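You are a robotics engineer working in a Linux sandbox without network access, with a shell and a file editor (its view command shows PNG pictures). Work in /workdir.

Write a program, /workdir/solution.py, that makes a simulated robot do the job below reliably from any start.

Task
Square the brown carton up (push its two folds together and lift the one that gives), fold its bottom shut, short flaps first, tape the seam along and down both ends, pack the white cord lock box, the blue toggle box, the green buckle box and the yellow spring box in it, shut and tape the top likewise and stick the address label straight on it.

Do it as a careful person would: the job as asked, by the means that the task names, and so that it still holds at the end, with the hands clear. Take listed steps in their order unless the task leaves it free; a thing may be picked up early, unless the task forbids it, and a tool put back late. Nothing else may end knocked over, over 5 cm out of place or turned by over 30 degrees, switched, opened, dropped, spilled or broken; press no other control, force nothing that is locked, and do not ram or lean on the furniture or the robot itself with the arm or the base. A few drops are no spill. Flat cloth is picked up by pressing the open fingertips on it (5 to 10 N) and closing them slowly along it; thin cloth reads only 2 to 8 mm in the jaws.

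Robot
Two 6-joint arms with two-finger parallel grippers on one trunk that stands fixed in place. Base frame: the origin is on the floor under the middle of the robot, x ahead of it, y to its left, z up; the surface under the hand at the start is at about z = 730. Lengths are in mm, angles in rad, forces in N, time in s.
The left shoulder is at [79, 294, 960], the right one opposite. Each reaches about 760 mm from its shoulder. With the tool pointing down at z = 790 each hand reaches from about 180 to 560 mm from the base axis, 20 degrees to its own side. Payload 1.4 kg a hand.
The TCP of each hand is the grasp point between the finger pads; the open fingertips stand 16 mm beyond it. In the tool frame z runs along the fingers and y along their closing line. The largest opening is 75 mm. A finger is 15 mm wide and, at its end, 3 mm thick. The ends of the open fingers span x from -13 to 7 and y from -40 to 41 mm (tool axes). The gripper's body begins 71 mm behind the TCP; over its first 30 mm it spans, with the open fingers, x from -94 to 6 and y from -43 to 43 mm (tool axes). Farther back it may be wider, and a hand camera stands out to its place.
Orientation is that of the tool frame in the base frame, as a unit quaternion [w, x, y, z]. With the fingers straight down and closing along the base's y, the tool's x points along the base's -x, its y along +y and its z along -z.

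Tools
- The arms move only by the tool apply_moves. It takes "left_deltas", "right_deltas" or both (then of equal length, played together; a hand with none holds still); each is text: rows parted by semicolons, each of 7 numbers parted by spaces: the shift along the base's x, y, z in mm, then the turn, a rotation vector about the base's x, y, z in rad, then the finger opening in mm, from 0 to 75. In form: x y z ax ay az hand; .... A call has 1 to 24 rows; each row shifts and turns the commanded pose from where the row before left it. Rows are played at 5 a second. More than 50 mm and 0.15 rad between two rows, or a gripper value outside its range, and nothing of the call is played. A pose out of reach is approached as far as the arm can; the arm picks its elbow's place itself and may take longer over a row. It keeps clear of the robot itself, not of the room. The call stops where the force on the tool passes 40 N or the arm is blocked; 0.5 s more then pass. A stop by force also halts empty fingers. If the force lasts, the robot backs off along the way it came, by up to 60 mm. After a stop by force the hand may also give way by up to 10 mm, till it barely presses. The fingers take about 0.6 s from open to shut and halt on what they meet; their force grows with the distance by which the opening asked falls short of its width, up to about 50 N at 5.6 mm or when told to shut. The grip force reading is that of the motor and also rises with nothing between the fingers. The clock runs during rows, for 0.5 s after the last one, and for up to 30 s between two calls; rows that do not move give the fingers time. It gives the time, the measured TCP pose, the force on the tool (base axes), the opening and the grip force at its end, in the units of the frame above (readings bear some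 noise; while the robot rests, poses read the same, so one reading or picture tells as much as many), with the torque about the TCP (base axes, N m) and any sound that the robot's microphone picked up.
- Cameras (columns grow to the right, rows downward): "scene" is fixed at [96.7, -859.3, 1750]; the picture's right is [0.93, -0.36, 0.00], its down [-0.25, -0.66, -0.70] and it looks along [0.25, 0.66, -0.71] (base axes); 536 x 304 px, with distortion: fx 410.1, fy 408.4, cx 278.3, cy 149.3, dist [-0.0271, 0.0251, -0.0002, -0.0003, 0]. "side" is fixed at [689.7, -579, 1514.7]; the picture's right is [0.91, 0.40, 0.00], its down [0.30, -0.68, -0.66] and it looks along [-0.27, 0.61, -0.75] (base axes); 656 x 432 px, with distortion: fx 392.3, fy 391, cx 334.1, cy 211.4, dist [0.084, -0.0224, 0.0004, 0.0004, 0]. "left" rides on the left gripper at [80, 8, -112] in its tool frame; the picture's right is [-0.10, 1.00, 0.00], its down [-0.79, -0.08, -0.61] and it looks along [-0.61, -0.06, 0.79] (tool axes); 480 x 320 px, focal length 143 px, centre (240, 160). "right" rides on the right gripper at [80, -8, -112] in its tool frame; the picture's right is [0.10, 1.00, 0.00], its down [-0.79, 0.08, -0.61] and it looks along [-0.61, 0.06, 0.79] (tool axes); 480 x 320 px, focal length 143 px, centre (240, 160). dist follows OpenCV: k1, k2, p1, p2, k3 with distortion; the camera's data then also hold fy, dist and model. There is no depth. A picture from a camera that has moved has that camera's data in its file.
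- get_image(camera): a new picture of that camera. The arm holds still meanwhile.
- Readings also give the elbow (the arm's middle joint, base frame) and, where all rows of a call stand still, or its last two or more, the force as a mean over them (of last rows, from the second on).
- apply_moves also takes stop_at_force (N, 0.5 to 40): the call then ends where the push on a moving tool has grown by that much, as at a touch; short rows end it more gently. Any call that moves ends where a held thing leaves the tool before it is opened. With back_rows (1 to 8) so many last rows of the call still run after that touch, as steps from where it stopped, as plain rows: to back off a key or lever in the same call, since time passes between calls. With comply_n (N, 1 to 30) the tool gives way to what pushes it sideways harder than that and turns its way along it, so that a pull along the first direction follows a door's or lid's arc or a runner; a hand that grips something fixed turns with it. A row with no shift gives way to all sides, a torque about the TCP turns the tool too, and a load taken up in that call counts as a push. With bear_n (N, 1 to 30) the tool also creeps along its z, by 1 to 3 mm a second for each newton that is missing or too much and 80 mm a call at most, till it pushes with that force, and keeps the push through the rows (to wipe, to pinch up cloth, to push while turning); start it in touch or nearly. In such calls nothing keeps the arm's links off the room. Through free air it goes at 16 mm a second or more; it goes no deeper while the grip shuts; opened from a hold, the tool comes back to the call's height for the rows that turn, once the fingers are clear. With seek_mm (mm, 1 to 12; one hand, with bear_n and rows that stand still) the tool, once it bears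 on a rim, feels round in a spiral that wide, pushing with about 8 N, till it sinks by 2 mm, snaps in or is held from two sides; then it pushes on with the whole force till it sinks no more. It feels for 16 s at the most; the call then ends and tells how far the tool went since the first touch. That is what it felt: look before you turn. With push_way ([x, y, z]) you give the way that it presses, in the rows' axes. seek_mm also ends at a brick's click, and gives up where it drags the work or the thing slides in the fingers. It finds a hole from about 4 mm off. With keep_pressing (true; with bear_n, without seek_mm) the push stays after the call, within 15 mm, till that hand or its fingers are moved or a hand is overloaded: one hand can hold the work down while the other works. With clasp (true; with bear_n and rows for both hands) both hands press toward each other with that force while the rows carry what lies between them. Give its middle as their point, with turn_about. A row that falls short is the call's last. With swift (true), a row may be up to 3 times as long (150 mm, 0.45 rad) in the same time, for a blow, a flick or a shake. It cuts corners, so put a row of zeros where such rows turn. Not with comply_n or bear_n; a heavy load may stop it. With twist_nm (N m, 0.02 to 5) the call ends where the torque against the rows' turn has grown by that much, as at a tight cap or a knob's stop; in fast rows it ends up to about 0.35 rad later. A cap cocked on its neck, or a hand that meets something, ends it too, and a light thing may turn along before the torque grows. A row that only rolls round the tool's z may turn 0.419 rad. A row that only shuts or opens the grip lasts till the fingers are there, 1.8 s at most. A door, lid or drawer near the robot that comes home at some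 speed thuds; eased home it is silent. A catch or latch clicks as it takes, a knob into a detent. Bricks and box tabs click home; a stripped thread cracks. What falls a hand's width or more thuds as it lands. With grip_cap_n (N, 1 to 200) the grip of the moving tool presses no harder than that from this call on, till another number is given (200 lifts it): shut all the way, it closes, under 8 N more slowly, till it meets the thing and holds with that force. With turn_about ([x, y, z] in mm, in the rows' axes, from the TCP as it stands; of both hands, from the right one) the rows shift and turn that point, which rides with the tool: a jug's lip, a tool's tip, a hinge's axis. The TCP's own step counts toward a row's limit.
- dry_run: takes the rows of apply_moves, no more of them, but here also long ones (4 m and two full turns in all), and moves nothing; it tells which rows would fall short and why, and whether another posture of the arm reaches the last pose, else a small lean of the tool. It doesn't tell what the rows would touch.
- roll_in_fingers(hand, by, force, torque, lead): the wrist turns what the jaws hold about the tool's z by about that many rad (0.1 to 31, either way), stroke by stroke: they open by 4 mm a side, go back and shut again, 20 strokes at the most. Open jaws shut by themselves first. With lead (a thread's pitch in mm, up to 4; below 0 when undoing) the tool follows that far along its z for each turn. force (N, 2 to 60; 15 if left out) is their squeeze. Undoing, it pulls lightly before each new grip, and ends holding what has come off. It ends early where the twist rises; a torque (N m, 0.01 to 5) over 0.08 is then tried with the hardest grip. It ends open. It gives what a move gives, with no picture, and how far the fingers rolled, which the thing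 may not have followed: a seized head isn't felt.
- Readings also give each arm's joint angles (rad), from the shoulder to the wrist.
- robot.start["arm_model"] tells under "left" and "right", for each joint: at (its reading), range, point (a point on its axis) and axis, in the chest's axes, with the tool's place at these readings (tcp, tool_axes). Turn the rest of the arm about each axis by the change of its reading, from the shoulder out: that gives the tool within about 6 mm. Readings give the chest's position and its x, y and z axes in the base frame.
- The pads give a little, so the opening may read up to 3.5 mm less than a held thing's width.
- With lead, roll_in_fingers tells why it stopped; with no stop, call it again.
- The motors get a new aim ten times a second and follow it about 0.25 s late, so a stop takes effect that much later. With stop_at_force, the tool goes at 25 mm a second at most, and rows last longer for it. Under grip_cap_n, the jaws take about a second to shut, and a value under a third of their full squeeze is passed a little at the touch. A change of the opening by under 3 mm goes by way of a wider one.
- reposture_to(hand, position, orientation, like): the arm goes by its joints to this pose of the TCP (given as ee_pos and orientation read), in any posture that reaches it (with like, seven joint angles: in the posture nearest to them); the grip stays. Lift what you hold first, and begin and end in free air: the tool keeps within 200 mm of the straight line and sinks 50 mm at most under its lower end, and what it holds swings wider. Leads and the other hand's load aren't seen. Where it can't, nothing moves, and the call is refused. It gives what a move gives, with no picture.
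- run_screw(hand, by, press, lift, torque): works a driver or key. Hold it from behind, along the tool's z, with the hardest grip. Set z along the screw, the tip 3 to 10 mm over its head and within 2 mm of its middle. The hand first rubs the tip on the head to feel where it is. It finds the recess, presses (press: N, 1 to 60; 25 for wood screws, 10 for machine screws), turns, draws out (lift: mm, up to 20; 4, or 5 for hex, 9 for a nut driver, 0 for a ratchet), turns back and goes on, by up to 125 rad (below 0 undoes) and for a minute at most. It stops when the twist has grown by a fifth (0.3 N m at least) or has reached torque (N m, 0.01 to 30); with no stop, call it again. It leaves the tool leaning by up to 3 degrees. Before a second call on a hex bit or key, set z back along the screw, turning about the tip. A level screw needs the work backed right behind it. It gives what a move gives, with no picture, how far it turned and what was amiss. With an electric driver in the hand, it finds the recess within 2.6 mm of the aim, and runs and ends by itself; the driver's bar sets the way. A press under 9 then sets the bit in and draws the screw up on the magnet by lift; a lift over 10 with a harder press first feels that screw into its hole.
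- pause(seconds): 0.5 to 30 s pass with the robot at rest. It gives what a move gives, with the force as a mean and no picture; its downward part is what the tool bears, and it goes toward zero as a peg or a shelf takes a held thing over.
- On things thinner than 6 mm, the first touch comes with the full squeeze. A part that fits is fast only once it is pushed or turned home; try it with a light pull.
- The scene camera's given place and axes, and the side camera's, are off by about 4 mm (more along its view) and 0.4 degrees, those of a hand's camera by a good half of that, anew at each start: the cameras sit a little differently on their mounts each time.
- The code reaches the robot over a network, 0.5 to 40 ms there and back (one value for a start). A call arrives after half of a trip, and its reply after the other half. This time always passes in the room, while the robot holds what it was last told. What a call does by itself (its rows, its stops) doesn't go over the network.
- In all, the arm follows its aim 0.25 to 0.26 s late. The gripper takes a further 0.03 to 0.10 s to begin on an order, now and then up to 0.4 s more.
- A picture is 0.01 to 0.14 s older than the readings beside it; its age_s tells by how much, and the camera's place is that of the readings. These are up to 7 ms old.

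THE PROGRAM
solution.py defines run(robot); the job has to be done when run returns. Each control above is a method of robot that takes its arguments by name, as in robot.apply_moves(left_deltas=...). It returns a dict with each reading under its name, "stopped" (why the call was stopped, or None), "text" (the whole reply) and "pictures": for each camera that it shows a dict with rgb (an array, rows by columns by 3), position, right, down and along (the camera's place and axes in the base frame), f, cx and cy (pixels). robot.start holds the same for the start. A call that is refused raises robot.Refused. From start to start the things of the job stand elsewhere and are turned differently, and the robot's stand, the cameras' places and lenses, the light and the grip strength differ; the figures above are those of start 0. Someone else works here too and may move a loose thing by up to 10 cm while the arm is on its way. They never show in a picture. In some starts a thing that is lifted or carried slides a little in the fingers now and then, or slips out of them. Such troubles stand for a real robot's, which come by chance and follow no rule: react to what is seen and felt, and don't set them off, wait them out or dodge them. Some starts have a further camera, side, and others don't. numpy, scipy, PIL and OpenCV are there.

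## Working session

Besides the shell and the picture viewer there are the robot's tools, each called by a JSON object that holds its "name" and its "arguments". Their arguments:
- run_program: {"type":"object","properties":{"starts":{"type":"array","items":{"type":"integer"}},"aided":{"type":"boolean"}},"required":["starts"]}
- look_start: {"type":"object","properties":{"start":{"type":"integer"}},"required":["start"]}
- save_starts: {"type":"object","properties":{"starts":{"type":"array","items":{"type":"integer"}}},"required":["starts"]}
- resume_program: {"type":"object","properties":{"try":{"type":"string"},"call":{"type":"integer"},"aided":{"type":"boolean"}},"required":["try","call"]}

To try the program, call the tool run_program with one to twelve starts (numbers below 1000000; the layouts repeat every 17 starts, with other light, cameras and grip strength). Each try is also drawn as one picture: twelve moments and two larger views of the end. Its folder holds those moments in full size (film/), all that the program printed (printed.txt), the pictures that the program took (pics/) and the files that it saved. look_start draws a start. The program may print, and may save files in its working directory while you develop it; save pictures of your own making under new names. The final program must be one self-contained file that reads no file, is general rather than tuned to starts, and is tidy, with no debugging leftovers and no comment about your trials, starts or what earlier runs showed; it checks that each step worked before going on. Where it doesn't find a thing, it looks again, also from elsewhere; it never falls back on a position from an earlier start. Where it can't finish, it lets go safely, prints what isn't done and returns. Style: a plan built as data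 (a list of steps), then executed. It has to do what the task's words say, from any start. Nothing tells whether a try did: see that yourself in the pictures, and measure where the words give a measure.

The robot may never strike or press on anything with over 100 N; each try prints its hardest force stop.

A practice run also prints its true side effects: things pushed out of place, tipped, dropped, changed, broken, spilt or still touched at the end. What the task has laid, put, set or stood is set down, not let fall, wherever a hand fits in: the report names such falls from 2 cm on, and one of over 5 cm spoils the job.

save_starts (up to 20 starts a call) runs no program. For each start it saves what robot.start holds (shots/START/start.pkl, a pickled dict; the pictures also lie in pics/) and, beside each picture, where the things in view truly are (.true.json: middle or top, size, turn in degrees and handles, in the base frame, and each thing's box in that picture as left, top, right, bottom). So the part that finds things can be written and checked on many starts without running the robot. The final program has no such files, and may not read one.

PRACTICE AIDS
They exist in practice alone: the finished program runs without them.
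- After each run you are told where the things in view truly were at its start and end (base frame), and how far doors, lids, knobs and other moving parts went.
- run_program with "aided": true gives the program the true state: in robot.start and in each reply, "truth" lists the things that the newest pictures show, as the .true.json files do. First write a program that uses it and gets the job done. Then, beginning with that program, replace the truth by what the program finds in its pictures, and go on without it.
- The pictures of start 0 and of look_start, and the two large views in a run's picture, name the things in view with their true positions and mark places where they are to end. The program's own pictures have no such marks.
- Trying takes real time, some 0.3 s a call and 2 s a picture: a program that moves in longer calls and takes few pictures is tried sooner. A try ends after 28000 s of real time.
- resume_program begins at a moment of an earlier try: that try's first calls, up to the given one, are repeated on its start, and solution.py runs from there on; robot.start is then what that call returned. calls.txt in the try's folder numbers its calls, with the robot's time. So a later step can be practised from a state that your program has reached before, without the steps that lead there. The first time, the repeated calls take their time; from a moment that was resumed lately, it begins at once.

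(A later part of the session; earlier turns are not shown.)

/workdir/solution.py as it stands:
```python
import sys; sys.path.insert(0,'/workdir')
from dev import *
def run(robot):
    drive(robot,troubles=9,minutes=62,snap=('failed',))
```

```bash
cd /workdir && cat src/f_holds.py
```

```text
# ---------------------------------------------------------------------------
# Choosing hand poses. Nothing moves here, so work places can be tried out in thought.
# ---------------------------------------------------------------------------

Choice = collections.namedtuple("Choice", "merit poses hand gap")

AT_TIP = shift(3, 0, -TIP)                  # puts the middle of the fingertips at a frame's origin
OWN_END = {"left": 0, "right": 2}           # the short side of the carton that a hand works at
SHORT_FOLD = (-20, 0, 30, 60, 95, 125, 145, 160)
ON_STACK = 95                               # a short flap lies on the boxes
LONG_FOLD = (-14, 0, 15, 30, 45, 60, 75, 90)
SHORT_PUSH, LONG_PUSH, HOLD_PUSH = 4.5, 8, 19    # to fold a flap, and to hold flaps down
AMPLE = 18                                  # merit that needs no bettering
ROLL_DOWN = 0.25                            # the share of a tumble that is made on the table
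BRINK = 12                                  # things are kept this far from the table's edge
TAPING_GRIP = shift(-54, -17, -4) @ pointing(0, 0, 180)
HOVER = shift(z=-60)                        # from a grip back to where the hand waits
BOX_GAP, GUN_GAP, LABEL_GAP = 60, 60, 40    # openings beside these things

# Angle of the short walls and push between the folds, as the flat carton opens.
OPENING = ((0, 7), (6, 10), (6, 16), (7, 22), (9, 26), (13, 26), (19, 20), (30, 11), (45, 7), (60, 5), (74, 4))
STOP_GAP = 7                                # the left fingers stand this far from their fold
OVERBEND = (100, 115, 128, 140)

# Along the seam and layer of each box. They are stacked under the right short flap, which
# can then be held down on them, and leave the left one room to be creased right in.
SLOTS = ((-50, 0), (15, 0), (-58, 1), (2, 1))
LABEL_ASIDE = 32                            # from the seam to the label's middle

# The roller's way: along the seam, above the top, and how far the gun's head swings back.
REACH = END + ROLLER_RADIUS
STROKE = {"over": (-REACH - 25, 25, -3), "before": (-REACH - 20, -52, -3),
          "start": (-REACH, -52, -3), "rise": (-REACH, -8, 0),
          "on": (-HALF_LENGTH + 8, ROLLER_RADIUS, 0), "tacked": (-35, ROLLER_RADIUS, 0),
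          "off": (HALF_LENGTH - 12, ROLLER_RADIUS, -10), "cut": (REACH + 1, -6, -24)}


def touching(poses, normal):
    """Poses whose fingertips' middle is on a surface, moved so that they just touch it."""
    corners = (TIP_CORNERS - TIP_CORNERS.mean(0)) @ np.swapaxes(poses[..., :3, :3], -1, -2)
    return moved(poses, -(corners * normal[..., None, :]).sum(-1).min(-1)[..., None] * normal)


def first_touch(poses, plate, height):
    """The point of the shut fingers that lies deepest in a plate, which faces x and ends at some z."""
    points = carry(inv(plate) @ poses, SHUT_FINGERS)
    deepest = np.where(points[..., 2] < height, points[..., 0], np.inf).argmin(-1)
    return np.take_along_axis(points, deepest[..., None, None], -2)[..., 0, :]


def long_push(carton, side, slope, size):
    return -size * carton.flap(side, np.clip(slope, 25, 90))[:3, 0]


def gun_on(carton, along, above, swing):
    """Pose of the gun with its roller at a place of the stroke."""
    return (carton.pose @ shift(along, 0, TOP + above) @ turn("y", 90 + swing) @ turn("x", -90)
            @ shift(*-ROLLER))


def roller_push(carton, place):
    """The force that makes the tape stick at a place of the stroke."""
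    return 5 * carton.pose[:3, 0] * (place in ("start", "rise")) - 6.5 * Z * (place in ("on", "tacked", "off"))


def tumble_between(carton, goal):
    """The quarter turn about its length, if any, that takes a carton to a goal."""
    return wrap(90 * round(azimuth(carton.pose[2, 1:3]) / 90 - azimuth(goal.pose[2, 1:3]) / 90))


def carton_way(carton, goal):
    """The carton at moments of its way to a goal. From a tumble it lands on an edge and rolls down."""
    tumble, goal = tumble_between(carton, goal), rested(goal)
    landing = goal.at(goal.pose @ turn("x", -ROLL_DOWN * tumble))
    edge = landing.points()[:, 2].argmin()
    landing = rested(landing.at(moved(landing.pose, goal.points()[edge] - landing.points()[edge])))
    aloft = (1 - ROLL_DOWN) * tumble
    way = [carton.at(blend(carton.pose, landing.pose @ turn("x", -aloft), share) @ turn("x", share * aloft))
           for share in np.linspace(0, 1, 5)]
    return [carton] + [rested(moment, 16 if tumble else 5) for moment in way] + [landing, goal]


def clasped_walls(hand, way):
    """The wall that faces a hand, at each moment of the carton's way.

    The frame is at the point from which the carton hangs as it is to land. It lies a little to one side,
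    so that the squeeze keeps the carton from going back toward flat.
    """
    side = max(range(4), key=lambda side: -SIGN[hand] * way[3].wall(side)[1, 0])
    pivot = point_of(inv(way[-1].wall(side)), *way[-1].balance_point() + 14 * Z)
    aside = np.clip(0.4 * way[0].skew + (5 if way[0].ends[0] == "bottom" else -5), -15, 15) * cos(180 * side)
    return np.array([moment.wall(side) for moment in way]) @ shift(0, *np.clip(pivot[1:], -24, 24) + (aside, 0))


def sliding_way(thing, goal):
    return [thing.at(blend(thing.pose, goal.pose, share)) for share in np.linspace(0, 1, 4)]


def bed_of(carton):
    """Frame on the table under the left fold of the lying carton, x along it."""
    return spot(*point_of(carton.wall(3), y=HALF_LENGTH)[:2], TABLE, yaw_of(carton.pose))


def right_fold(angle):
    """The fold that gives, in the frame of bed_of."""
    radius = 2 * HALF_WIDTH + 5 * sin(angle)
    return shift(-2 * HALF_LENGTH - CARD * sin(angle) - radius * cos(angle), 0, radius * sin(angle) + CARD)


def box_grips(offsets, leans, tilts):
    """Tool poses in a box's frame, across its width, and how awkward each is."""
    end, offset, lean, tilt = combinations((0, 180), offsets, leans, tilts)
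    grips = (turn("z", end) @ shift(offset, 0, 2 - abs(tilt) / 3) @ turn("x", tilt) @ pointing(180, lean)
             @ shift(z=abs(lean) / 5) @ AT_TIP)
    return grips, abs(lean) / 6 + abs(tilt)


def lifting_grips(name, thing):
    """Tool poses in the frame of a box or the gun, from the side that is up, and how awkward each is."""
    face = FACES[(thing.pose @ FACES)[:, 2, 2].argmax()]
    if name == "gun":
        along, end, lean = combinations((-54, -62, -70), (0, 180), range(-10, 41, 10))
        return (shift(along, -17) @ face @ shift(z=-4 * abs(face[2, 2])) @ pointing(0, lean, end),
                abs(lean) / 3 - along / 3)
    offsets, tilts = ((0,), (0,)) if thing.askew() else ((0, 15), range(-16, 17, 8))
    grips, cost = box_grips(offsets, range(-20, 51, 10), tilts)
    return face @ shift(z=abs(face[:3, 2]) @ BOX_HALF - BOX_HALF[2]) @ grips, cost


def righting(thing, way):
    """A thing after at most a quarter turn toward upright, and how it leans, and how high, when let go for that."""
    tilt, axis = tilt_of(thing.pose), unit(np.cross(Z, thing.pose[2, :3]))
    if tilt > 135:
        return thing.at(thing.pose @ turn("x", 90 * way)), turn("x", -18 * way), 18
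    whole, lean = (twist(np.r_[0, 0, 0, np.radians(angle) * axis]) for angle in (tilt, -35 * (tilt > 45)))
    return thing.at(thing.pose @ whole), lean, 9 * (tilt > 45)


class Planner(Mover):
    def choose(self, hand, poses, gap, cost=0, **conditions):
        merit = self.merit(hand, poses, gap, **conditions)
        best = np.argmax(merit - cost - 50 * (merit <= 0) + self.whim * self.random.random(len(merit)))
        return Choice(merit[best], poses[best], hand, gap)

    def on_carton(self, hand, poses, gap, cost, states, **conditions):
        """The best of poses that touch the carton, which is in given states meanwhile."""
        return self.choose(hand, poses, gap, cost, near=[[state] for state in states],
                           skip=("carton",), **conditions)

    def pick_poses(self, hand, name, grips, gap, cost=0, places=None):
        """A hand over and at a thing, with the same grip at each of some places."""
        places = places or [self.things[name]]
        poses = [place.pose @ grips @ back for place in places for back in (HOVER, np.eye(4))]
        return self.choose(hand, np.stack(poses, 1), gap, cost, skip=(name, "table"),
                           near=[[self.things["table"], place.solid()] for place in places for _ in range(2)], margin=5)

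    def drag_poses(self, hand, name, way, at, directions=range(-90, 91, 15), rolls=(0, 90, -90), gap=0, **conditions):
        """The fingertips at a point of a thing, all along its way over the table."""
        direction, lean, roll = combinations(directions, (10, 25, 35, 45, 55), rolls)
        tips = np.array([point_of(moment.pose, *at) for moment in way])
        tips = np.vstack([tips[0] + 45 * Z, tips, tips[-1] + 45 * Z])
        poses = touching(shift(*tips.T) @ pointing(direction, lean, roll)[:, None] @ AT_TIP, Z)
        return self.choose(hand, poses, gap, lean / 4, skip=(name, "table"), margin=3,
                           near=[[moment, self.things["table"]] for moment in way[:1] + way], **conditions)

    def sliding_poses(self, way):
        """Both hands on the flat carton, as far apart as they can well be."""
        beside = None
        for hand in HANDS:
            options = []
            for along, across in ((130, 0), (130, 80), (130, -80), (60, 90), (60, -90)):
                options.append(self.drag_poses(hand, "carton", way, (-SIGN[hand] * along, 2 * CARD, across), beside=beside))
                if options[-1].merit > AMPLE / 2:
                    break
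            choice = max(options, key=operator.attrgetter("merit"))
            yield choice
            beside = self.sweep(hand, choice.poses, 0).reshape(len(choice.poses), -1, 4)

    def at_folds(self, hand, carton, angles, tools, gap, above=0, slants=turn("x", vec(0, -10, -20, -30))):
        """Tool poses given in the frame of bed_of, with the first of some slants that does well."""
        carton = carton.at(carton.pose @ shift(STOP_GAP))
        poses = np.stack([bed_of(carton) @ shift(*origin(place)) @ slants @ tool for place, tool in tools], 1)
        lowest = carry(poses, TIP_CORNERS)[..., 2].min(-1)
        poses = moved(poses, np.maximum(TABLE + above - lowest, 0)[..., None] * Z)
        return self.choose(hand, poses, gap, 7 * np.arange(len(slants)), skip=("carton", "table"),
                           near=[[carton.opened(max(angle, 2)), self.things["table"]] for angle in angles])

    def stop_poses(self, carton, angles):
        """The left fingers over and on the table beside the left fold, as the walls rise.

        The flat carton gives most easily if just a corner of them meets it, level with the crease.
        """
        stations = [(45, angles[0])] + [(0, angle) for angle in angles]
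        corner = {} if angles[0] else {"slants": turn("z", vec(22, 35, 48))}
        tools = [(shift(6 if corner else 2.5, 0, z), pointing(0, -max(32, angle - 52), 90) @ AT_TIP)
                 for z, angle in stations]
        return self.at_folds("left", carton, [angle for _, angle in stations], tools, 0, **corner)

    def lift_poses(self, carton):
        """The shut right fingers over, before and against the right fold, as it rises.

        They lean over the carton: it opens only if they bear on the upper edge of the fold.
        """
        angles = [angle for angle, _ in OPENING]
        tools = [(right_fold(angle), pointing(0, -10 - angle / 18, 90)
                  @ shift(0, -3, np.interp(angle, (0, 10, 60), (0, 5, 20))) @ AT_TIP) for angle in angles]
        before = [(moved(tools[0][0], (-22, 0, z)), tools[0][1]) for z in (45, 0)]
        return self.at_folds("right", carton, [0, 0] + angles, before + tools, 0, above=1)

    def hook_poses(self, carton, angles):
        """The open right fingers over, before and astride the right fold."""
        def hook(depth):
            return pointing(0, 22, 90) @ shift(0, OPEN / 2, depth) @ AT_TIP

        tools = ([(moved(right_fold(angles[0]), (-30, 0, z)), hook(20)) for z in (45, 0)]
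                 + [(right_fold(angle), hook(22)) for angle in angles]
                 + [(right_fold(angle), hook(28)) for angle in OVERBEND])
        return self.at_folds("right", carton, [angles[0]] * 2 + [*angles, *OVERBEND], tools, OPEN)

    def squaring_poses(self, carton):
        yield self.lift_poses(carton)
        yield self.stop_poses(carton, (0, OPENING[-1][0]))
        yield self.stop_poses(carton, (22, OVERBEND[0]))
        yield self.hook_poses(carton, (22, 60))

    def packing_poses(self, carton, number, name=None, box=None):
        """The left hand over and at a box, if one is given, and on its way down into the carton."""
        along, layer = SLOTS[number]
        grips, cost = box_grips((14, 26), (0, 8, 16), (0,))
        k, tilt, pitch, across = combinations(range(len(grips)), (0, 6, 12), (10, 25), (0, 10))
        grips, cost = grips[k.astype(int)], cost[k.astype(int)] + tilt / 4 + across / 10
        height = -SHORT_HINGE + CARD / 2 + (2 * layer + 1) * BOX_HALF[2]
        drop = np.maximum(4 + BOX_HALF[1] * sin(tilt), 0 if layer else 11)
        slot = carton.pose @ shift(along, across, height + drop) @ turn("z", 90)
        rise = LONG_HINGE + FLAP + 45 - height
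        poses = [moved(slot, share * rise * Z) @ turn("x", tilt) @ turn("y", share ** 2 * pitch) @ grips
                 for share in (1, 0.7, 0.35, 0)]
        poses = [pose @ inv(grips) @ turn("z", 180 * (grips[:, 0, 0] < 0)) @ grips for pose in poses]
        near = [[carton]] * len(poses)
        if box:
            poses = [box.pose @ grips @ HOVER, box.pose @ grips] + poses
            near = [[self.things["table"], carton]] * 2 + near
        return self.choose("left", np.stack(poses, 1), BOX_GAP + 4, cost, near=near, margin=3,
                           skip=("carton", "table", name))

    def label_poses(self, carton, skip=()):
        """One hand at the feeder and on the carton with the label, the other pressing it on, and its place there."""
        label, options = self.things["label"], []
        veer, first, lean, roll, facing, side = combinations(range(-30, 31, 15), (44, 52, 60, 68), (62, 68), (90, -90),
                                                             (0, 180), (1, -1))
        taking, laying = (shift(-LABEL_THIRD - 1) @ pointing(veer, angle, roll) @ AT_TIP for angle in (first, lean))
        goals = carton.pose @ shift(0, side * LABEL_ASIDE, TOP + 3) @ turn("z", facing)
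        poses = np.stack([label.pose @ shift(x, 0, z) @ taking for x, z in ((-45, 14), (0, 0), (-25, 55))]
                         + [goals @ shift(x, 0, z) @ laying for x, z in ((15, 75), (0, 0), (-55, 12))], 1)
        for hand in HANDS:
            hold = self.choose(hand, poses, 12, abs(veer) / 2 + (68 - lean) / 2 + 68 - first - side - roll / 90,
                               near=[[self.things["feeder"]]] * 3 + [[carton]] * 3,
                               skip=("carton", "label", "feeder", *skip))
            goal = inv(carton.pose) @ goals[(poses == hold.poses).all((1, 2, 3)).argmax()]
            options.append((hold, hold if hold.merit < -6 else self.press_poses(
                OTHER[hand], carton, [origin(goal)[:2]], repeats=goal[0, 0] * vec(LABEL_THIRD, 5),
                beside=self.sweep(hand, hold.poses[4:], 12)), goal))
        return max(options, key=lambda option: min(option[0].merit, option[1].merit))

    def labelling_poses(self, carton):
        return self.label_poses(carton, ("gun",))[:2]

    def clasp_poses(self, hand, way):
        """Shut fingers against a wall: before, all along the carton's way, and after.

        The carton can swivel on the fingertips, so they need to follow only a share of its turn.
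        """
        tumble, walls = tumble_between(way[0], way[-1]), clasped_walls(hand, way) @ shift(CARD / 2)
        phase, slant, side, behind = combinations(range(0, 360, 10 if tumble else 20), (20, 29, 38, 50), (-1, 1),
                                                  (0,) if tumble else (0, 0.35, 0.7))
        rolled = SIGN[hand] * ROLL_DOWN * tumble * np.eye(len(way))[-1]
        swivel = -behind[:, None] * wrap(yaw_of(walls) - yaw_of(walls[3]))
        grips = turn("y", -90) @ turn("z", phase) @ turn("x", side * slant) @ AT_TIP
        poses = touching(walls @ turn("x", rolled) @ turn("z", swivel) @ grips[:, None], walls[:, :3, 0])
        before, after = (moved(poses[:, [k]], 22 * walls[k, :3, 0]) for k in (0, -1))
        return self.on_carton(hand, np.concatenate([before, poses, after], 1), 0,
                              abs(slant - 38) / 4 + 6 * behind, way[:1] + way + way[-1:])

    def straddle_poses(self, carton, **conditions):
        """Open left fingers above and on the two long flaps, ahead of the gun."""
        lean, swing, roll, along = combinations(range(10, 61, 10), range(-45, 46, 9), (0, 180), (45, 70))
        poses = touching(carton.pose @ shift(along, 0, TOP) @ pointing(180 + swing, lean, roll) @ AT_TIP, Z)
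        return self.on_carton("left", np.stack([moved(poses, 70 * Z), poses], 1), OPEN,
                              abs(swing) / 3 + abs(lean - 35) / 10 + along / 8,
                              [carton.shut()] * 2, pushes=np.outer((0, -HOLD_PUSH), Z), **conditions)

    def stroke_poses(self, carton, gun):
        """The right hand's poses along the stroke, for a gun held as given."""
        poses = np.array([gun_on(carton, *place) for place in STROKE.values()]) @ inv(gun.pose)
        pushes = np.array([roller_push(carton, place) for place in STROKE])
        return self.on_carton("right", poses[None], 22, 0, [carton.shut()] * len(poses), held=gun,
                              pushes=pushes, at=point_of(gun.pose, *ROLLER))

    def sweep(self, hand, poses, gap, held=None):
        """All the balls of an arm at some poses."""
        arm = self.arms[hand]
        return arm.balls(arm.solve(poses)[0], gap, held).reshape(-1, 4)

    def taping_poses(self, carton, gun=make_gun().at(inv(TAPING_GRIP))):
        """The stroke, and the hold on both flaps while it starts."""
        stroke = self.stroke_poses(carton, gun)
        yield stroke
        yield self.straddle_poses(carton, beside=self.sweep("right", stroke.poses[[2, 5]], 22, gun) + vec(0, 0, 0, 20))

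    def push_poses(self, hand, carton, side):
        """Fingers that push a long flap shut from outside.

        Best they lean over its edge: then they bear down from the start and do not tip the carton.
        """
        direction, lean, roll = combinations(range(0, 360, 20), (15, 25, 35, 45, 55), range(0, 360, 30))
        flaps = np.array([carton.flap(side, angle) @ shift(CARD / 2) for angle in LONG_FOLD])
        tips = touching(shift(*point_of(flaps, z=60).T) @ pointing(direction, lean, roll)[:, None] @ AT_TIP,
                        flaps[:, :3, 0])
        touch = first_touch(tips, flaps, FLAP)
        poses = moved(tips, -touch[..., :1] * flaps[:, :3, 0] - touch[:, 1:2, 1:2] / 2 * flaps[0, :3, 1])
        cost = self.awkwardness(hand, carton, direction) + abs(touch[:, 1, 0] + 12) / 1.2
        pushes = np.array([long_push(carton, side, angle + 12, (LONG_PUSH + 4) * (angle >= 0)) for angle in LONG_FOLD])
        return self.on_carton(hand, poses, 0, cost,
                              [carton.folded({side: max(angle, 0)}) for angle in LONG_FOLD], pushes=pushes)

    def backing_poses(self, hand, carton, side, **conditions):
        """A fingertip before and against a long wall, just under its crease."""
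        direction, lean, roll = combinations(range(0, 360, 20), (15, 25, 35, 45, 55), range(0, 360, 30))
        wall = carton.wall(side) @ shift(CARD / 2, 0, LONG_HINGE - 14)
        tips = shift(*origin(wall)) @ pointing(direction, lean, roll) @ AT_TIP
        offsets = vec(20, 0)[:, None] * X - first_touch(tips, wall, 14)[:, None] * vec(1, 1, 0)
        poses = moved(tips[:, None], offsets @ wall[:3, :3].T)
        return self.on_carton(hand, poses, 0, self.awkwardness(hand, carton, direction),
                              [carton.folding(4 - side)] * 2, pushes=np.outer((0, -LONG_PUSH), wall[:3, 0]), **conditions)

    def awkwardness(self, hand, carton, direction):
        """A cost for a hand that does not come from its own end of the carton."""
        return abs(wrap(direction + 180 - yaw_of(carton.wall(OWN_END[hand])))) / 15

    def short_flap_poses(self, hand, carton, most=180):
        """A fingertip that folds a short flap in, with the palm between the long flaps."""
        side, angles = OWN_END[hand], np.minimum(SHORT_FOLD, most)
        first, aside, roll = combinations((25, 35, 45), (-12, -6, 0, 6, 12), (90, -90))
        poses = []
        for angle in angles:
            lean = first * np.interp(angle, (0, 95, 150), (1, 0.55, 0.04))
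            tool = carton.wall(side) @ turn("x", aside) @ pointing(180, lean, roll)
            across = carton.wall(side)[:3, 1]
            centring = np.clip(-(tool[:, :3, :3] @ vec(-40, 0, -85)) @ across, -42, 42)
            tool[:, :3, 3] = point_of(carton.flap(side, angle), 4, 0, 55) + centring[:, None] * across
            poses.append(tool @ AT_TIP)
        states = [carton.folded({side: max(angle, 0) if angle < 130 else np.nan}) for angle in angles]
        return self.on_carton(hand, np.stack(poses, 1), 0, abs(aside) / 3 + (45 - first) / 5, states)

    def press_poses(self, hand, carton, places, height=TOP, repeats=(0,), **conditions):
        """A fingertip above and on the top, at one of some places (along, across), repeated at steps along the seam."""
        direction, lean, roll, k = combinations(range(0, 360, 30), (10, 25, 40, 52), range(0, 360, 45),
                                                range(len(places)))
        along, across = np.array(places, float)[k.astype(int)].T
        poses = [touching(carton.pose @ shift(along + step, across, height) @ pointing(direction, lean, roll) @ AT_TIP, Z)
                 for step in repeats]
        return self.on_carton(hand, np.stack([moved(poses[0], 50 * Z), *poses], 1), 0, k, [carton] * (1 + len(poses)),
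                              pushes=np.outer([0] + [-15] * len(poses), Z), **conditions)

    def long_flap_poses(self, carton, side, packed=False):
        """The hand that pushes a long flap shut, its poses, and those of the other hand.

        The other hand backs the opposite wall or, on the boxes, holds the short flap down.
        """
        options = []
        for hand in ("left",) if packed else ("right", "left")[::int(sin(90 * side))]:
            push = self.push_poses(hand, carton, side)
            beside = self.sweep(hand, push.poses[[1, -1]], 0)
            if packed:
                hold = self.press_poses("right", carton.folded({2: ON_STACK}).folding(side),
                                        [(-62, -across * sin(90 * side)) for across in (26, 38)],
                                        SHORT_HINGE - 8, beside=beside)
            else:
                hold = self.backing_poses(OTHER[hand], carton, 4 - side, beside=beside)
            options.append((hand, push, hold))
            if min(push.merit, hold.merit) > AMPLE:
                break
        return max(options, key=lambda option: min(option[1].merit, option[2].merit))

    def folding_poses(self, carton, packed):
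        """All that it still takes to shut the upper flaps."""
        if carton.flaps[0, SHORT_SIDES].min() < FOLDED:
            carton = carton.folded(dict.fromkeys(range(4), 0))
            yield self.short_flap_poses("left", carton)
            yield self.short_flap_poses("right", carton, ON_STACK if packed else 180)
        if carton.flaps[0, FAR] < FOLDED:
            yield from self.long_flap_poses(carton.folded({0: 90, 2: 90}), FAR, packed)[1:]
        if carton.flaps[0, NEAR] < FOLDED:
            yield from self.long_flap_poses(carton.folded({0: 90, 2: 90, FAR: 53}), NEAR)[1:]

    def filling_poses(self, carton):
        """All that packing the carton and shutting it on the boxes takes."""
        for number in range(len(BOXES) - 1):
            yield self.packing_poses(carton, number)
        yield from self.folding_poses(carton, True)

    def turning_poses(self, carton, motion):
        """A clasp that gives the carton a turn in its own frame."""
        for hand in HANDS:
            yield self.clasp_poses(hand, carton_way(carton, carton.at(carton.pose @ motion)))

    def footing(self, thing, skip, room=0):
        """What a thing on the table has to spare (mm) from the edge and, beyond some room, from the others."""
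        inside = (TABLE_HALF - abs(carry(inv(self.things["table"].pose), thing.feet())[:, :2])).min()
        return min(inside - BRINK, block_distance(thing.points(), self.obstacles(skip + ("table",))).min() - 8 - room)

    def best_place(self, places, needs, least=0):
        """The first of some places where all needs are amply met, or else the best."""
        best, most = None, least
        for count, place in enumerate(itertools.islice(places, 60 if least else 500)):
            merit = np.inf
            for choice in needs(place):
                merit = min(merit, choice.merit)
                if merit <= most:
                    break
            if merit > most:
                best, most = place, merit
            if best and most > AMPLE * (1 - count / 70):
                break
        return best

    def free_places(self, name, thing, ideal, yaws, spread=(180, 270), room=0):
        """A thing at free places of the table, those near an ideal (x, y, yaw) first."""
        level = inv(spot(*origin(thing.pose)[:2], 0, yaw_of(thing.pose))) @ rested(thing).pose
        x, y, yaw = combinations(range(-spread[0], spread[0] + 1, 30), range(-spread[1], spread[1] + 1, 45), yaws)
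        poses = (spot(ideal[0] + x, ideal[1] + y, 0, yaw) @ level)[
            np.argsort(norm(np.c_[x, 0.6 * y, 3 * (yaw - ideal[2])], axis=1))]
        on_table = (abs(origin(inv(self.things["table"].pose) @ poses)[:, :2]) < TABLE_HALF).all(1)
        for place in map(thing.at, poses[on_table & (block_distance(origin(poses), self.obstacles((name, "table"))) > 40)]):
            if self.footing(place, (name,), room) > 0:
                yield place
```

```bash
cd /workdir && tools/tr 80; cat tools/lg tools/lh; cat dev.py; cat tools/build.py
```

```text
-- 17
#332 tape the bottom from one end: not yet as it should be
#401 tape the bottom from one end: not yet as it should be
#624 pack box 1 of 4: the fingers missed the white cord lock box
#678 pack box 1 of 4: the white cord lock box has slid in the fingers
#808 pack box 4 of 4: the yellow spring box has moved
-- 18
#155 fold the far bottom flap: not yet as it should be
#187 lay the tape gun ready: no place for the gun
#644 fold the far top flap: no room for the hands
#666 fold the far top flap: the carton does not get to its place
#675 fold the far top flap: the carton does not get to its place
#748 fold the near top flap: not yet as it should be
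#883 tape the top from one end: not yet as it should be
#957 tape the top from one end: not yet as it should be
#1030 tape the top from one end: not yet as it should be
-- 20
#586 fold the far top flap: the long flap does not fold
#617 fold the far top flap: not yet as it should be
-- 22
#87 open the flat carton: the blue toggle box has moved
#365 tape the bottom from the other end: (right hand): the held thing left the tool
#652 pack box 4 of 4: the fingers missed the yellow spring box
#807 tape the top from one end: (right hand): the held thing left the tool
#977 tape the top from the other end: not yet as it should be
-- 24
#609 pack box 4 of 4: no box can be taken
#643 pack box 4 of 4: the fingers missed the green buckle box
#973 stick the address label on: not yet as it should be
KeyError: 'label'
#982 stick the address label on: 'label'
KeyError: 'label'
#991 stick the address label on: 'label'
KeyError: 'label'
#1000 stick the address label on: 'label'
KeyError: 'label'
#1009 stick the address label on: 'label'
KeyError: 'label'
#1018 stick the address label on: 'label'
-- 25
-- 26
#799 stick the address label on: the carton does not get to its place
#808 stick the address label on: the carton does not get to its place
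#817 stick the address label on: the carton does not get to its place
#841 stick the address label on: the carton does not get to its place
#850 stick the address label on: the carton does not get to its place
#859 stick the address label on: the carton does not get to its place
-- 29
#550 pack box 4 of 4: the yellow spring box has moved
#559 pack box 4 of 4: the carton does not get to its place
#568 pack box 4 of 4: the carton does not get to its place
-- 30
#467 pack box 2 of 4: the blue toggle box has moved
#522 pack box 3 of 4: the fingers missed the green buckle box
-- 31
#403 pack box 1 of 4: the white cord lock box has moved
#558 pack box 3 of 4: (left hand): the held thing left the tool
#689 fold the far top flap: (left hand): the arm was blocked
#743 fold the far top flap: (left hand): the arm was blocked (hand on something outside)
#778 fold the far top flap: (right hand): the arm was blocked (hand on something outside)
#850 fold the far top flap: not yet as it should be
#!/bin/bash
# lg run start pattern [from to]
awk -v a=${4:-0} -v b=${5:-99999} '{ if (match($0,/#[0-9]+|!! [0-9]+/)) { s=substr($0,RSTART,RLENGTH); gsub(/[^0-9]/,"",s); n=s+0 } if (n>=a && n<=b) print }' /workdir/runs/$(printf %03d $1)_start$2/log.txt | grep -E "${3:-.}" | grep -v 'heard: rip' | cut -c1-190 | sed -E 's/ +/ /g; s/\.([] ])/\1/g; s/\[ /[/g; s/-0([] ])/0\1/g; s/^(#[0-9]+) [0-9]+s/\1/; s/ (fl)?\[(0|nan|-?[12]) (0|nan|-?[12]) (0|nan|-?[12]) (0|nan|-?[12])\]//g'
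#!/bin/bash
# lh run start from to [exclude pattern]: very compact log
/workdir/tools/lg $1 $2 . $3 $4 | grep -vE "${5:-steer|confirm (gun|blue|yellow|green|white)|see gun}" | sed -E 's/confirm carton/cc/; s/see carton/sc/; s/ real .*//; s/ d[0-9.]+ / /; s/ \[90 90 90 90\]//; s/; the commanded pose.*//' | cut -c1-150
"""development harness: loads src/*.py into one namespace, counts calls, saves/resumes state"""
import glob,pickle,sys,time,types,os
sys.path[:0]=['/workdir','/workdir/tools']
S=types.ModuleType('core'); sys.modules['core']=S
for f in sorted(glob.glob(os.environ.get('SRC','/workdir/src')+'/*.py')): exec(compile(open(f).read(),f,'exec'),S.__dict__)
from core import *
import lib0
Thing.core=Thing.falls=(); Thing.shaken=False; Mover.slipped=None
np.set_printoptions(precision=1,suppress=True,linewidth=200)
def log(*a):
    with open('log.txt','a') as f: print(*a,file=f)
class Tap:
    def __init__(s,r,n=0): s.r=r; s.n=n; s.start=r.start; s.Refused=r.Refused; s.truth=r.start.get('truth',[]); s.pics=0; s.t0=time.time(); s.limit=1e9
    def __getattr__(s,k):
        f=getattr(s.r,k)
        def g(**kw):
            if time.time()-s.t0>s.limit: raise Quit('time')
            try: r=f(**kw)
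            except s.Refused as e: log('  !! refused',s.n,k,str(e)[:200]); raise
            s.n+=1
            if k=='get_image': s.truth=r.get('truth',[]); s.pics+=1
            else:
                for l in r['text'].split('\n'):
                    if l and not l.startswith(('left_','right_','chest','t:')) and 'joints allow' not in l and 'stops so far' not in l: log('  !!',s.n,l[:200])
            return r
        return g
class Quit(BaseException): pass
def TT(m): return {t['name'].replace('brown carton ',''):t for t in m.robot.truth}
def true_carton(T):
    o,R,th,fl,e=lib0.carton_from_truth(T); P=np.eye(4); P[:3,:3]=R; P[:3,3]=o+R@vec(-75*cos(th),1.75+75*sin(th),0)
    c=Carton(P,th-90); c.flaps=np.array([[fl.get(k+e,np.nan) for k in 'lbrf'] for e in 'tb'])
    if R[2,2]<-.7: c.pose=P@turn('x',180); c.skew=-c.skew; c.flaps=c.flaps[::-1][:,[0,3,2,1]]
    if abs(R[2,2])>.7 and c.pose[1,0]<0: c.pose=c.pose@turn('z',180); c.flaps=np.roll(c.flaps,2,1)
    return c
def rundir(run,start): return '/workdir/runs/%03d_start%d'%(int(run),int(start))
def slim(v):
    w=copy.copy(v); w.lens={k:x for k,x in v.lens.items() if k!='rgb'}; w.rgb=w.colours=None; w.png=cv2.imencode('.png',np.ascontiguousarray(v.lens['rgb'],np.uint8))[1]; return w
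def fat(w,d):
    pass
    w.lens['rgb']=cv2.imdecode(w.png,1) if hasattr(w,'png') else cv2.imread(picfile(d,int(w.file[:3])))[:,:,::-1].copy(); w.rgb=cv2.GaussianBlur(w.lens['rgb'],(0,0),.7); w.colours=w.sort_colours(); return w
def dump(m,file,**more):
    w=copy.copy(m); w.robot=None; w.views={}; w.seen=set(); w.reply={k:v for k,v in m.reply.items() if k not in('arm_model','truth')}
    pickle.dump(dict(m=w,truth=m.robot.truth,n=m.robot.n,**more),open(file,'wb'))
def look(run,start,n):
    """a logged look: dict with m, views, name, sighting, truth"""
    d=rundir(run,start); o=pickle.load(open(sorted(glob.glob('%s/v%03d*.pk'%(d,int(n))))[0] if str(n).isdigit() else '%s/v%s.pk'%(d,n),'rb')); o['views']=[fat(v,d) for v in o['views']]; o['T']={t['name'].replace('brown carton ',''):t for t in o['truth']}; return o
PP=lambda t:'%.0f,%.0f/%.0f'%(*origin(t.pose)[:2],yaw_of(t.pose))
def cstr(c): return PP(c)+' sk%.0f %s'%(c.skew,c.flaps[0].round())+(' tilt %.0f'%np.degrees(np.arccos(min(1,c.pose[2,2]))) if .05<c.pose[2,2]<.999 else ' lies'*bool(c.lies()))
def tcarton(m):
    try: return true_carton(TT(m))
    except Exception: return None
def gun_truth(m):
    g=TT(m).get('red tape gun'); a=m.arms['right']
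    if not g or not a.held or a.held.name!='gun': return None
    c,R=lib0.gun_from_truth(g,(a.pose()@a.held.pose)[:3,:3]); P=shift(*c); P[:3,:3]=R; return P
class Dev(Job):
    SNAP=()
    def view_of(m,name,picture):
        v=super().view_of(name,picture); v.file='%03d_%s'%(m.robot.n,name); return v
    def peek(m,note,name=None,s=None,views=None):
        head='#%d %.0fs %s'%(m.robot.n,m.reply['t'],note)
        if name is None:
            txt=' '.join('%s%s%s'%(h[0].upper(),-m.lag(h).round(),np.round(m.reply[h+'_wrist_force'])) for h in HANDS)
            if note in m.SNAP:
                m.robot.get_image(camera='side' if 'side' in m.cams else 'scene'); c=tcarton(m); txt+=' true '+cstr(c) if c else ''
                if c and (P:=gun_truth(m)) is not None: P=inv(c.pose)@P; txt+=' roller %s swing %.0f axis %s'%((point_of(P,*ROLLER)-TOP*Z).round(),np.degrees(np.arcsin(-P[0,0])),(P[:3,2]*57.3).round())
            return log(head,txt)
        dump(m,'v%03d%s.pk'%(m.robot.n,name[:3]+note[0]),views=[slim(v) for v in views],name=name,sighting=s)
        if note=='tape': return log(head,(s*10).round())
        t=TT(m).get({'gun':'red tape gun','label':'address label','stuck label':'address label'}.get(getattr(s.thing,'name',name),getattr(s.thing,'name',name)))
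        txt='%s %d/%d d%.1f %s '%(name.split()[0],s.found,s.missed,s.doubt,''.join(v.file.split('_')[1][0] for v in views))
        if name=='carton':
            c=tcarton(m); txt+=cstr(s.thing)
            if c: txt+=' err %s %.1f sk%.0f fl%s'%((origin(s.thing.pose)-origin(c.pose)).round(),wrap(yaw_of(s.thing.pose)-yaw_of(c.pose),180),c.skew,c.flaps[0].round())+(' TILT' if .05<c.pose[2,2]<.999 else '')
        else:
            txt+=PP(s.thing)
            if t: txt+=' err %s %.1f'%((origin(s.thing.pose)-t['centre']).round(),wrap(yaw_of(s.thing.pose)-t['yaw']-90*('label' in t['name']),180))+(' tilt %d'%t['tilt'] if t['tilt'] else '')
        log(head,txt)
    def restart(m,h):
        a=m.arms[h]
        if a.command is not None: log('  !! %d stop %s trail %.0fmm %.0fdeg F%s push %s'%(m.robot.n,h,*apart(a.command,m.read_pose(h)),np.round(m.reply[h+'_wrist_force']),a.aim.force.round()))
        super().restart(h)
    def recover(m):
        try: super().recover()
        except Exception: import traceback; log(traceback.format_exc()); raise
    def put(m,h,pose): log('#%d put'%m.robot.n,m.arms[h].held.name.split()[0],PP(m.arms[h].held.at(pose))); super().put(h,pose)
    def drag(m,n,way,c): log('#%d drag'%m.robot.n,n,PP(way[-1]),[round(x.merit) for x in c]); super().drag(n,way,c)
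    def clasp(m,n,way,c): log('#%d clasp'%m.robot.n,PP(way[-1]),[round(x.merit) for x in c]); super().clasp(n,way,c)
def drive(robot,last=99,troubles=3,minutes=60,resume=None,snap=(),first=None):
    """run the plan with logging; resume=(run,start,step)"""
    cv2.setNumThreads(1); Dev.SNAP=snap; k0=0; count=[0]
    if resume:
        o=pickle.load(open('%s/step%02d.pk'%(rundir(*resume[:2]),resume[2]),'rb')); m=o['m']; m.robot=Tap(robot,o['n']); k0=resume[2]
    else: m=Dev(Tap(robot)); m.cams=list(robot.start['pictures'])
    m.robot.limit=minutes*60
    def say(*a):
        if sys.exc_info()[0] and not issubclass(sys.exc_info()[0],Trouble): import traceback; log(traceback.format_exc())
        log('#%d TROUBLE'%m.robot.n,*a); count[0]+=1
        if count[0]>=troubles: raise Quit('troubles')
    S.print=say
    try:
        if first: first(m)
        for k in range(k0,min(last+1,len(PLAN))):
            log('== %d %s #%d %.0fs real %.0f cpu %.0f'%(k,PLAN[k].what,m.robot.n,m.reply['t'],time.time()-m.robot.t0,time.process_time())); dump(m,'step%02d.pk'%k)
            if not perform(m,PLAN[k]): raise Quit('failed')
        k+=1; dump(m,'step%02d.pk'%k); end='done'
    except Quit as e: end=str(e)
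    except Exception:
        import traceback; log(traceback.format_exc()); end=traceback.format_exc()[-300:]
    txt='END step %d %s #%d sim %.0f real %.0f cpu %.0f pics %d'%(k,end,m.robot.n,m.reply['t'],time.time()-m.robot.t0,time.process_time(),m.robot.pics); log(txt); print(txt)

def cam_pose(p):
    P=shift(*p['position']); P[:3,:3]=np.c_[p['right'],p['down'],p['along']]; return P
COL=np.array([(140,170,200),(170,130,80),(230,140,20),(255,0,0),(255,255,0),(0,200,0),(0,0,255),(255,255,255),(150,150,150),(30,30,30),(150,80,90)],np.uint8)
def draw(v,things,s=1.0,classes=False,reach=3):
    im=cv2.resize((COL[v.colours] if classes else v.lens['rgb'])[:,:,::-1],None,fx=s,fy=s,interpolation=cv2.INTER_CUBIC).copy()
    cv2.drawContours(im,cv2.findContours(cv2.resize(np.isfinite(v.screen).astype(np.uint8),im.shape[1::-1],interpolation=0),cv2.RETR_LIST,cv2.CHAIN_APPROX_NONE)[0],-1,(255,0,255),1)
    for t in things:
        for col,bl in t.looks():
            E=edge_points(bl)[:,0]; mm=v.match(col,bl,getattr(v,'scr',[])+t.solid().blocks(),[],reach); v.rim=mm.expected
            for u in v.project(E[getattr(v,'rim',slice(None))]): cv2.circle(im,tuple(((u+.5)*s-.5).round().astype(int).tolist()),1,(0,0,255),-1)
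            for u in v.project(E[mm.index]): cv2.circle(im,tuple(((u+.5)*s-.5).round().astype(int).tolist()),1,(0,255,0),-1)
    return im[::-1,::-1].copy() if v.camera.arm else im
def zoom(v,things,centre,half,classes=False,size=300,reach=3):
    c=v.project(np.array([centre],float))[0]; r=max(12,half*v.focal[0]/((centre-origin(v.pose))@v.pose[:3,2])); s=size/2/r
    im=draw(v,things,s,classes,reach)
    if v.camera.arm: im=im[::-1,::-1]
    im[[0,-1]]=im[:,[0,-1]]=0; im=cv2.getRectSubPix(np.ascontiguousarray(im),(size,size),tuple(((c+.5)*s).tolist()))
    return im[::-1,::-1].copy() if v.camera.arm else im
def picfile(d,n):
    """the runner's file of the picture taken by call n"""
    calls=[int(l.split()[0]) for l in open(d+'/calls.txt') if 'get_image' in l]; F=sorted((f for f in glob.glob(d+'/pics/*.png') if not os.path.basename(f).startswith('000')),key=lambda f:int(os.path.basename(f).split('_')[0]))
    return F[calls.index(n)-len(calls)]
"""concatenate src/*.py into a self-contained solution (default /workdir/solution.py)"""
import glob,re,sys
s=''.join(open(f).read() for f in sorted(glob.glob('/workdir/src/*.py')))
s=re.sub(r'(?m)^ *self\.peek\(.*\n','',s); assert 'peek' not in s
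compile(s,'s','exec'); open((sys.argv+['/workdir/solution.py'])[1],'w').write(s); print(s.count('\n'),'lines')
```

```bash
cd /workdir && for s in 17 20 22 24 25 29 30 31; do echo "-- $s"; awk '/^== 24/{p=1} /^== 26/{p=0} p' runs/080_start$s/log.txt | grep -E "label|stuck|TROUBLE" | head -9 | cut -c1-140 | sed -E 's/ +/ /g'; done
```

```text
-- 17
== 24 stick the address label on #1105 1898s real 3165 cpu 164
#1120 1930s see label 59/5 d1.7 lrs 643,-316/-16 err [5. 2. 0.] 0.4
#1126 1937s confirm label 50/5 d2.8 lrs 636,-314/-16 err [-2. 4. 0.] 0.2
#1142 1957s laid label 14/2 d2.6 lrs 411,77/69 err [ 1. -1. -8.] 1.9
#1156 1988s see stuck 95/0 d1.2 lrs 410,81/67 err [ 1. 5. -1.] 0.2
== 25 press the address label down #1156 1988s real 3337 cpu 174
-- 20
== 24 stick the address label on #859 1546s real 2572 cpu 164
#874 1577s see label 72/0 d1.7 ls 630,-309/36 err [-2. -2. 0.] 0.1
#879 1582s confirm label 83/12 d1.5 lrs 630,-309/36 err [-2. -2. 0.] 0.1
#894 1603s laid label 35/1 d1.8 lrs 400,63/88 err [-6. 1. -8.] -1.9
#908 1634s see stuck 77/0 d1.6 lrs 400,62/90 err [-6. 2. -1.] 0.1
== 25 press the address label down #908 1634s real 2738 cpu 169
-- 22
== 24 stick the address label on #1048 1774s real 2892 cpu 137
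#1063 1806s see label 43/7 d2.3 lrs 797,-242/-26 err [ 7. -2. 0.] 0.2
#1069 1815s confirm label 58/3 d1.6 lrs 797,-244/-26 err [ 7. -4. 0.] -0.2
#1085 1835s laid label 21/1 d3.0 lrs 408,65/73 err [ 5. -2. -11.] 0.2 tilt 7
#1092 1840s laid label 24/2 d2.6 lrs 407,64/70 err [ 4. -1. -11.] 0.2 tilt 6
#1106 1870s see stuck 85/0 d1.3 lrs 407,62/68 err [ 4. 0. -1.] -0.1
== 25 press the address label down #1106 1870s real 3081 cpu 144
-- 24
== 24 stick the address label on #935 1625s real 2678 cpu 158
#935 1625s see label 61/1 d1.7 ls 606,-333/36 err [-1. 1. 0.] 0.4
#940 1632s confirm label 77/9 d1.7 lrs 606,-332/35 err [-1. 2. 0.] -0.8
#957 1655s laid label 6/24 d8.2 lrs 398,-69/120 err [-21. 36. -21.] -3.7 tilt 56
#973 1694s see stuck 118/2 d1.2 lrs 439,-124/123 err [-3. 4. -1.] 0.4 tilt 3
#973 TROUBLE stick the address label on: not yet as it should be
#982 1703s see stuck 107/9 d1.2 lrs 438,-124/124 err [-4. 4. -1.] 0.5 tilt 3
 File "/workdir/src/f_holds.py", line 268, in labelling_poses
 return self.label_poses(carton, ("gun",))[:2]
-- 25
== 24 stick the address label on #799 1489s real 2595 cpu 201
#813 1520s see label 60/0 d1.6 ls 541,-266/-20 err [7. 0. 0.] 0.3
#820 1534s confirm label 76/1 d1.3 lrs 541,-265/-20 err [7. 1. 0.] -0.1
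#837 1558s laid label 34/0 d2.0 lrs 397,58/-90 err [ 3. 3. -11.] 0.3 tilt 5
#851 1591s see stuck 77/0 d1.5 lrs 397,59/-90 err [3. 2. 0.] 0.4
== 25 press the address label down #851 1591s real 2793 cpu 208
-- 29
== 24 stick the address label on #839 1509s real 2773 cpu 430
#853 1561s see label 55/4 d1.9 lrs 540,-306/0 err [-3. 1. 0.] 0.3
#858 1567s confirm label 70/2 d1.5 lrs 540,-306/-0 err [-3. 1. 0.] -0.0
#873 1586s laid label 16/0 d2.4 lrs 396,69/71 err [-9. 0. -9.] 0.7
#887 1618s see stuck 86/0 d1.3 lrs 396,70/70 err [-8. 4. -1.] 0.3
== 25 press the address label down #887 1618s real 2986 cpu 457
-- 30
== 24 stick the address label on #865 1493s real 2571 cpu 131
#881 1524s see label 49/0 d2.3 ls 624,-326/-21 err [7. 0. 0.] 0.3
#887 1533s confirm label 51/6 d2.3 lrs 626,-329/-22 err [ 9. -3. 0.] -0.7
#904 1555s laid label 23/3 d2.3 lrs 397,53/92 err [ 0. -4. -9.] 0.8 tilt 2
#918 1587s see stuck 84/0 d1.5 lrs 399,55/92 err [ 2. 1. -1.] 0.9
== 25 press the address label down #918 1587s real 2770 cpu 135
-- 31
== 24 stick the address label on #1107 2139s real 3603 cpu 441
#1143 2202s see label 31/0 d2.2 lrs 753,-169/-25 err [ 8. -5. 0.] -0.1
#1149 2210s confirm label 41/7 d1.8 lrs 755,-171/-25 err [10. -7. 0.] -0.2
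```

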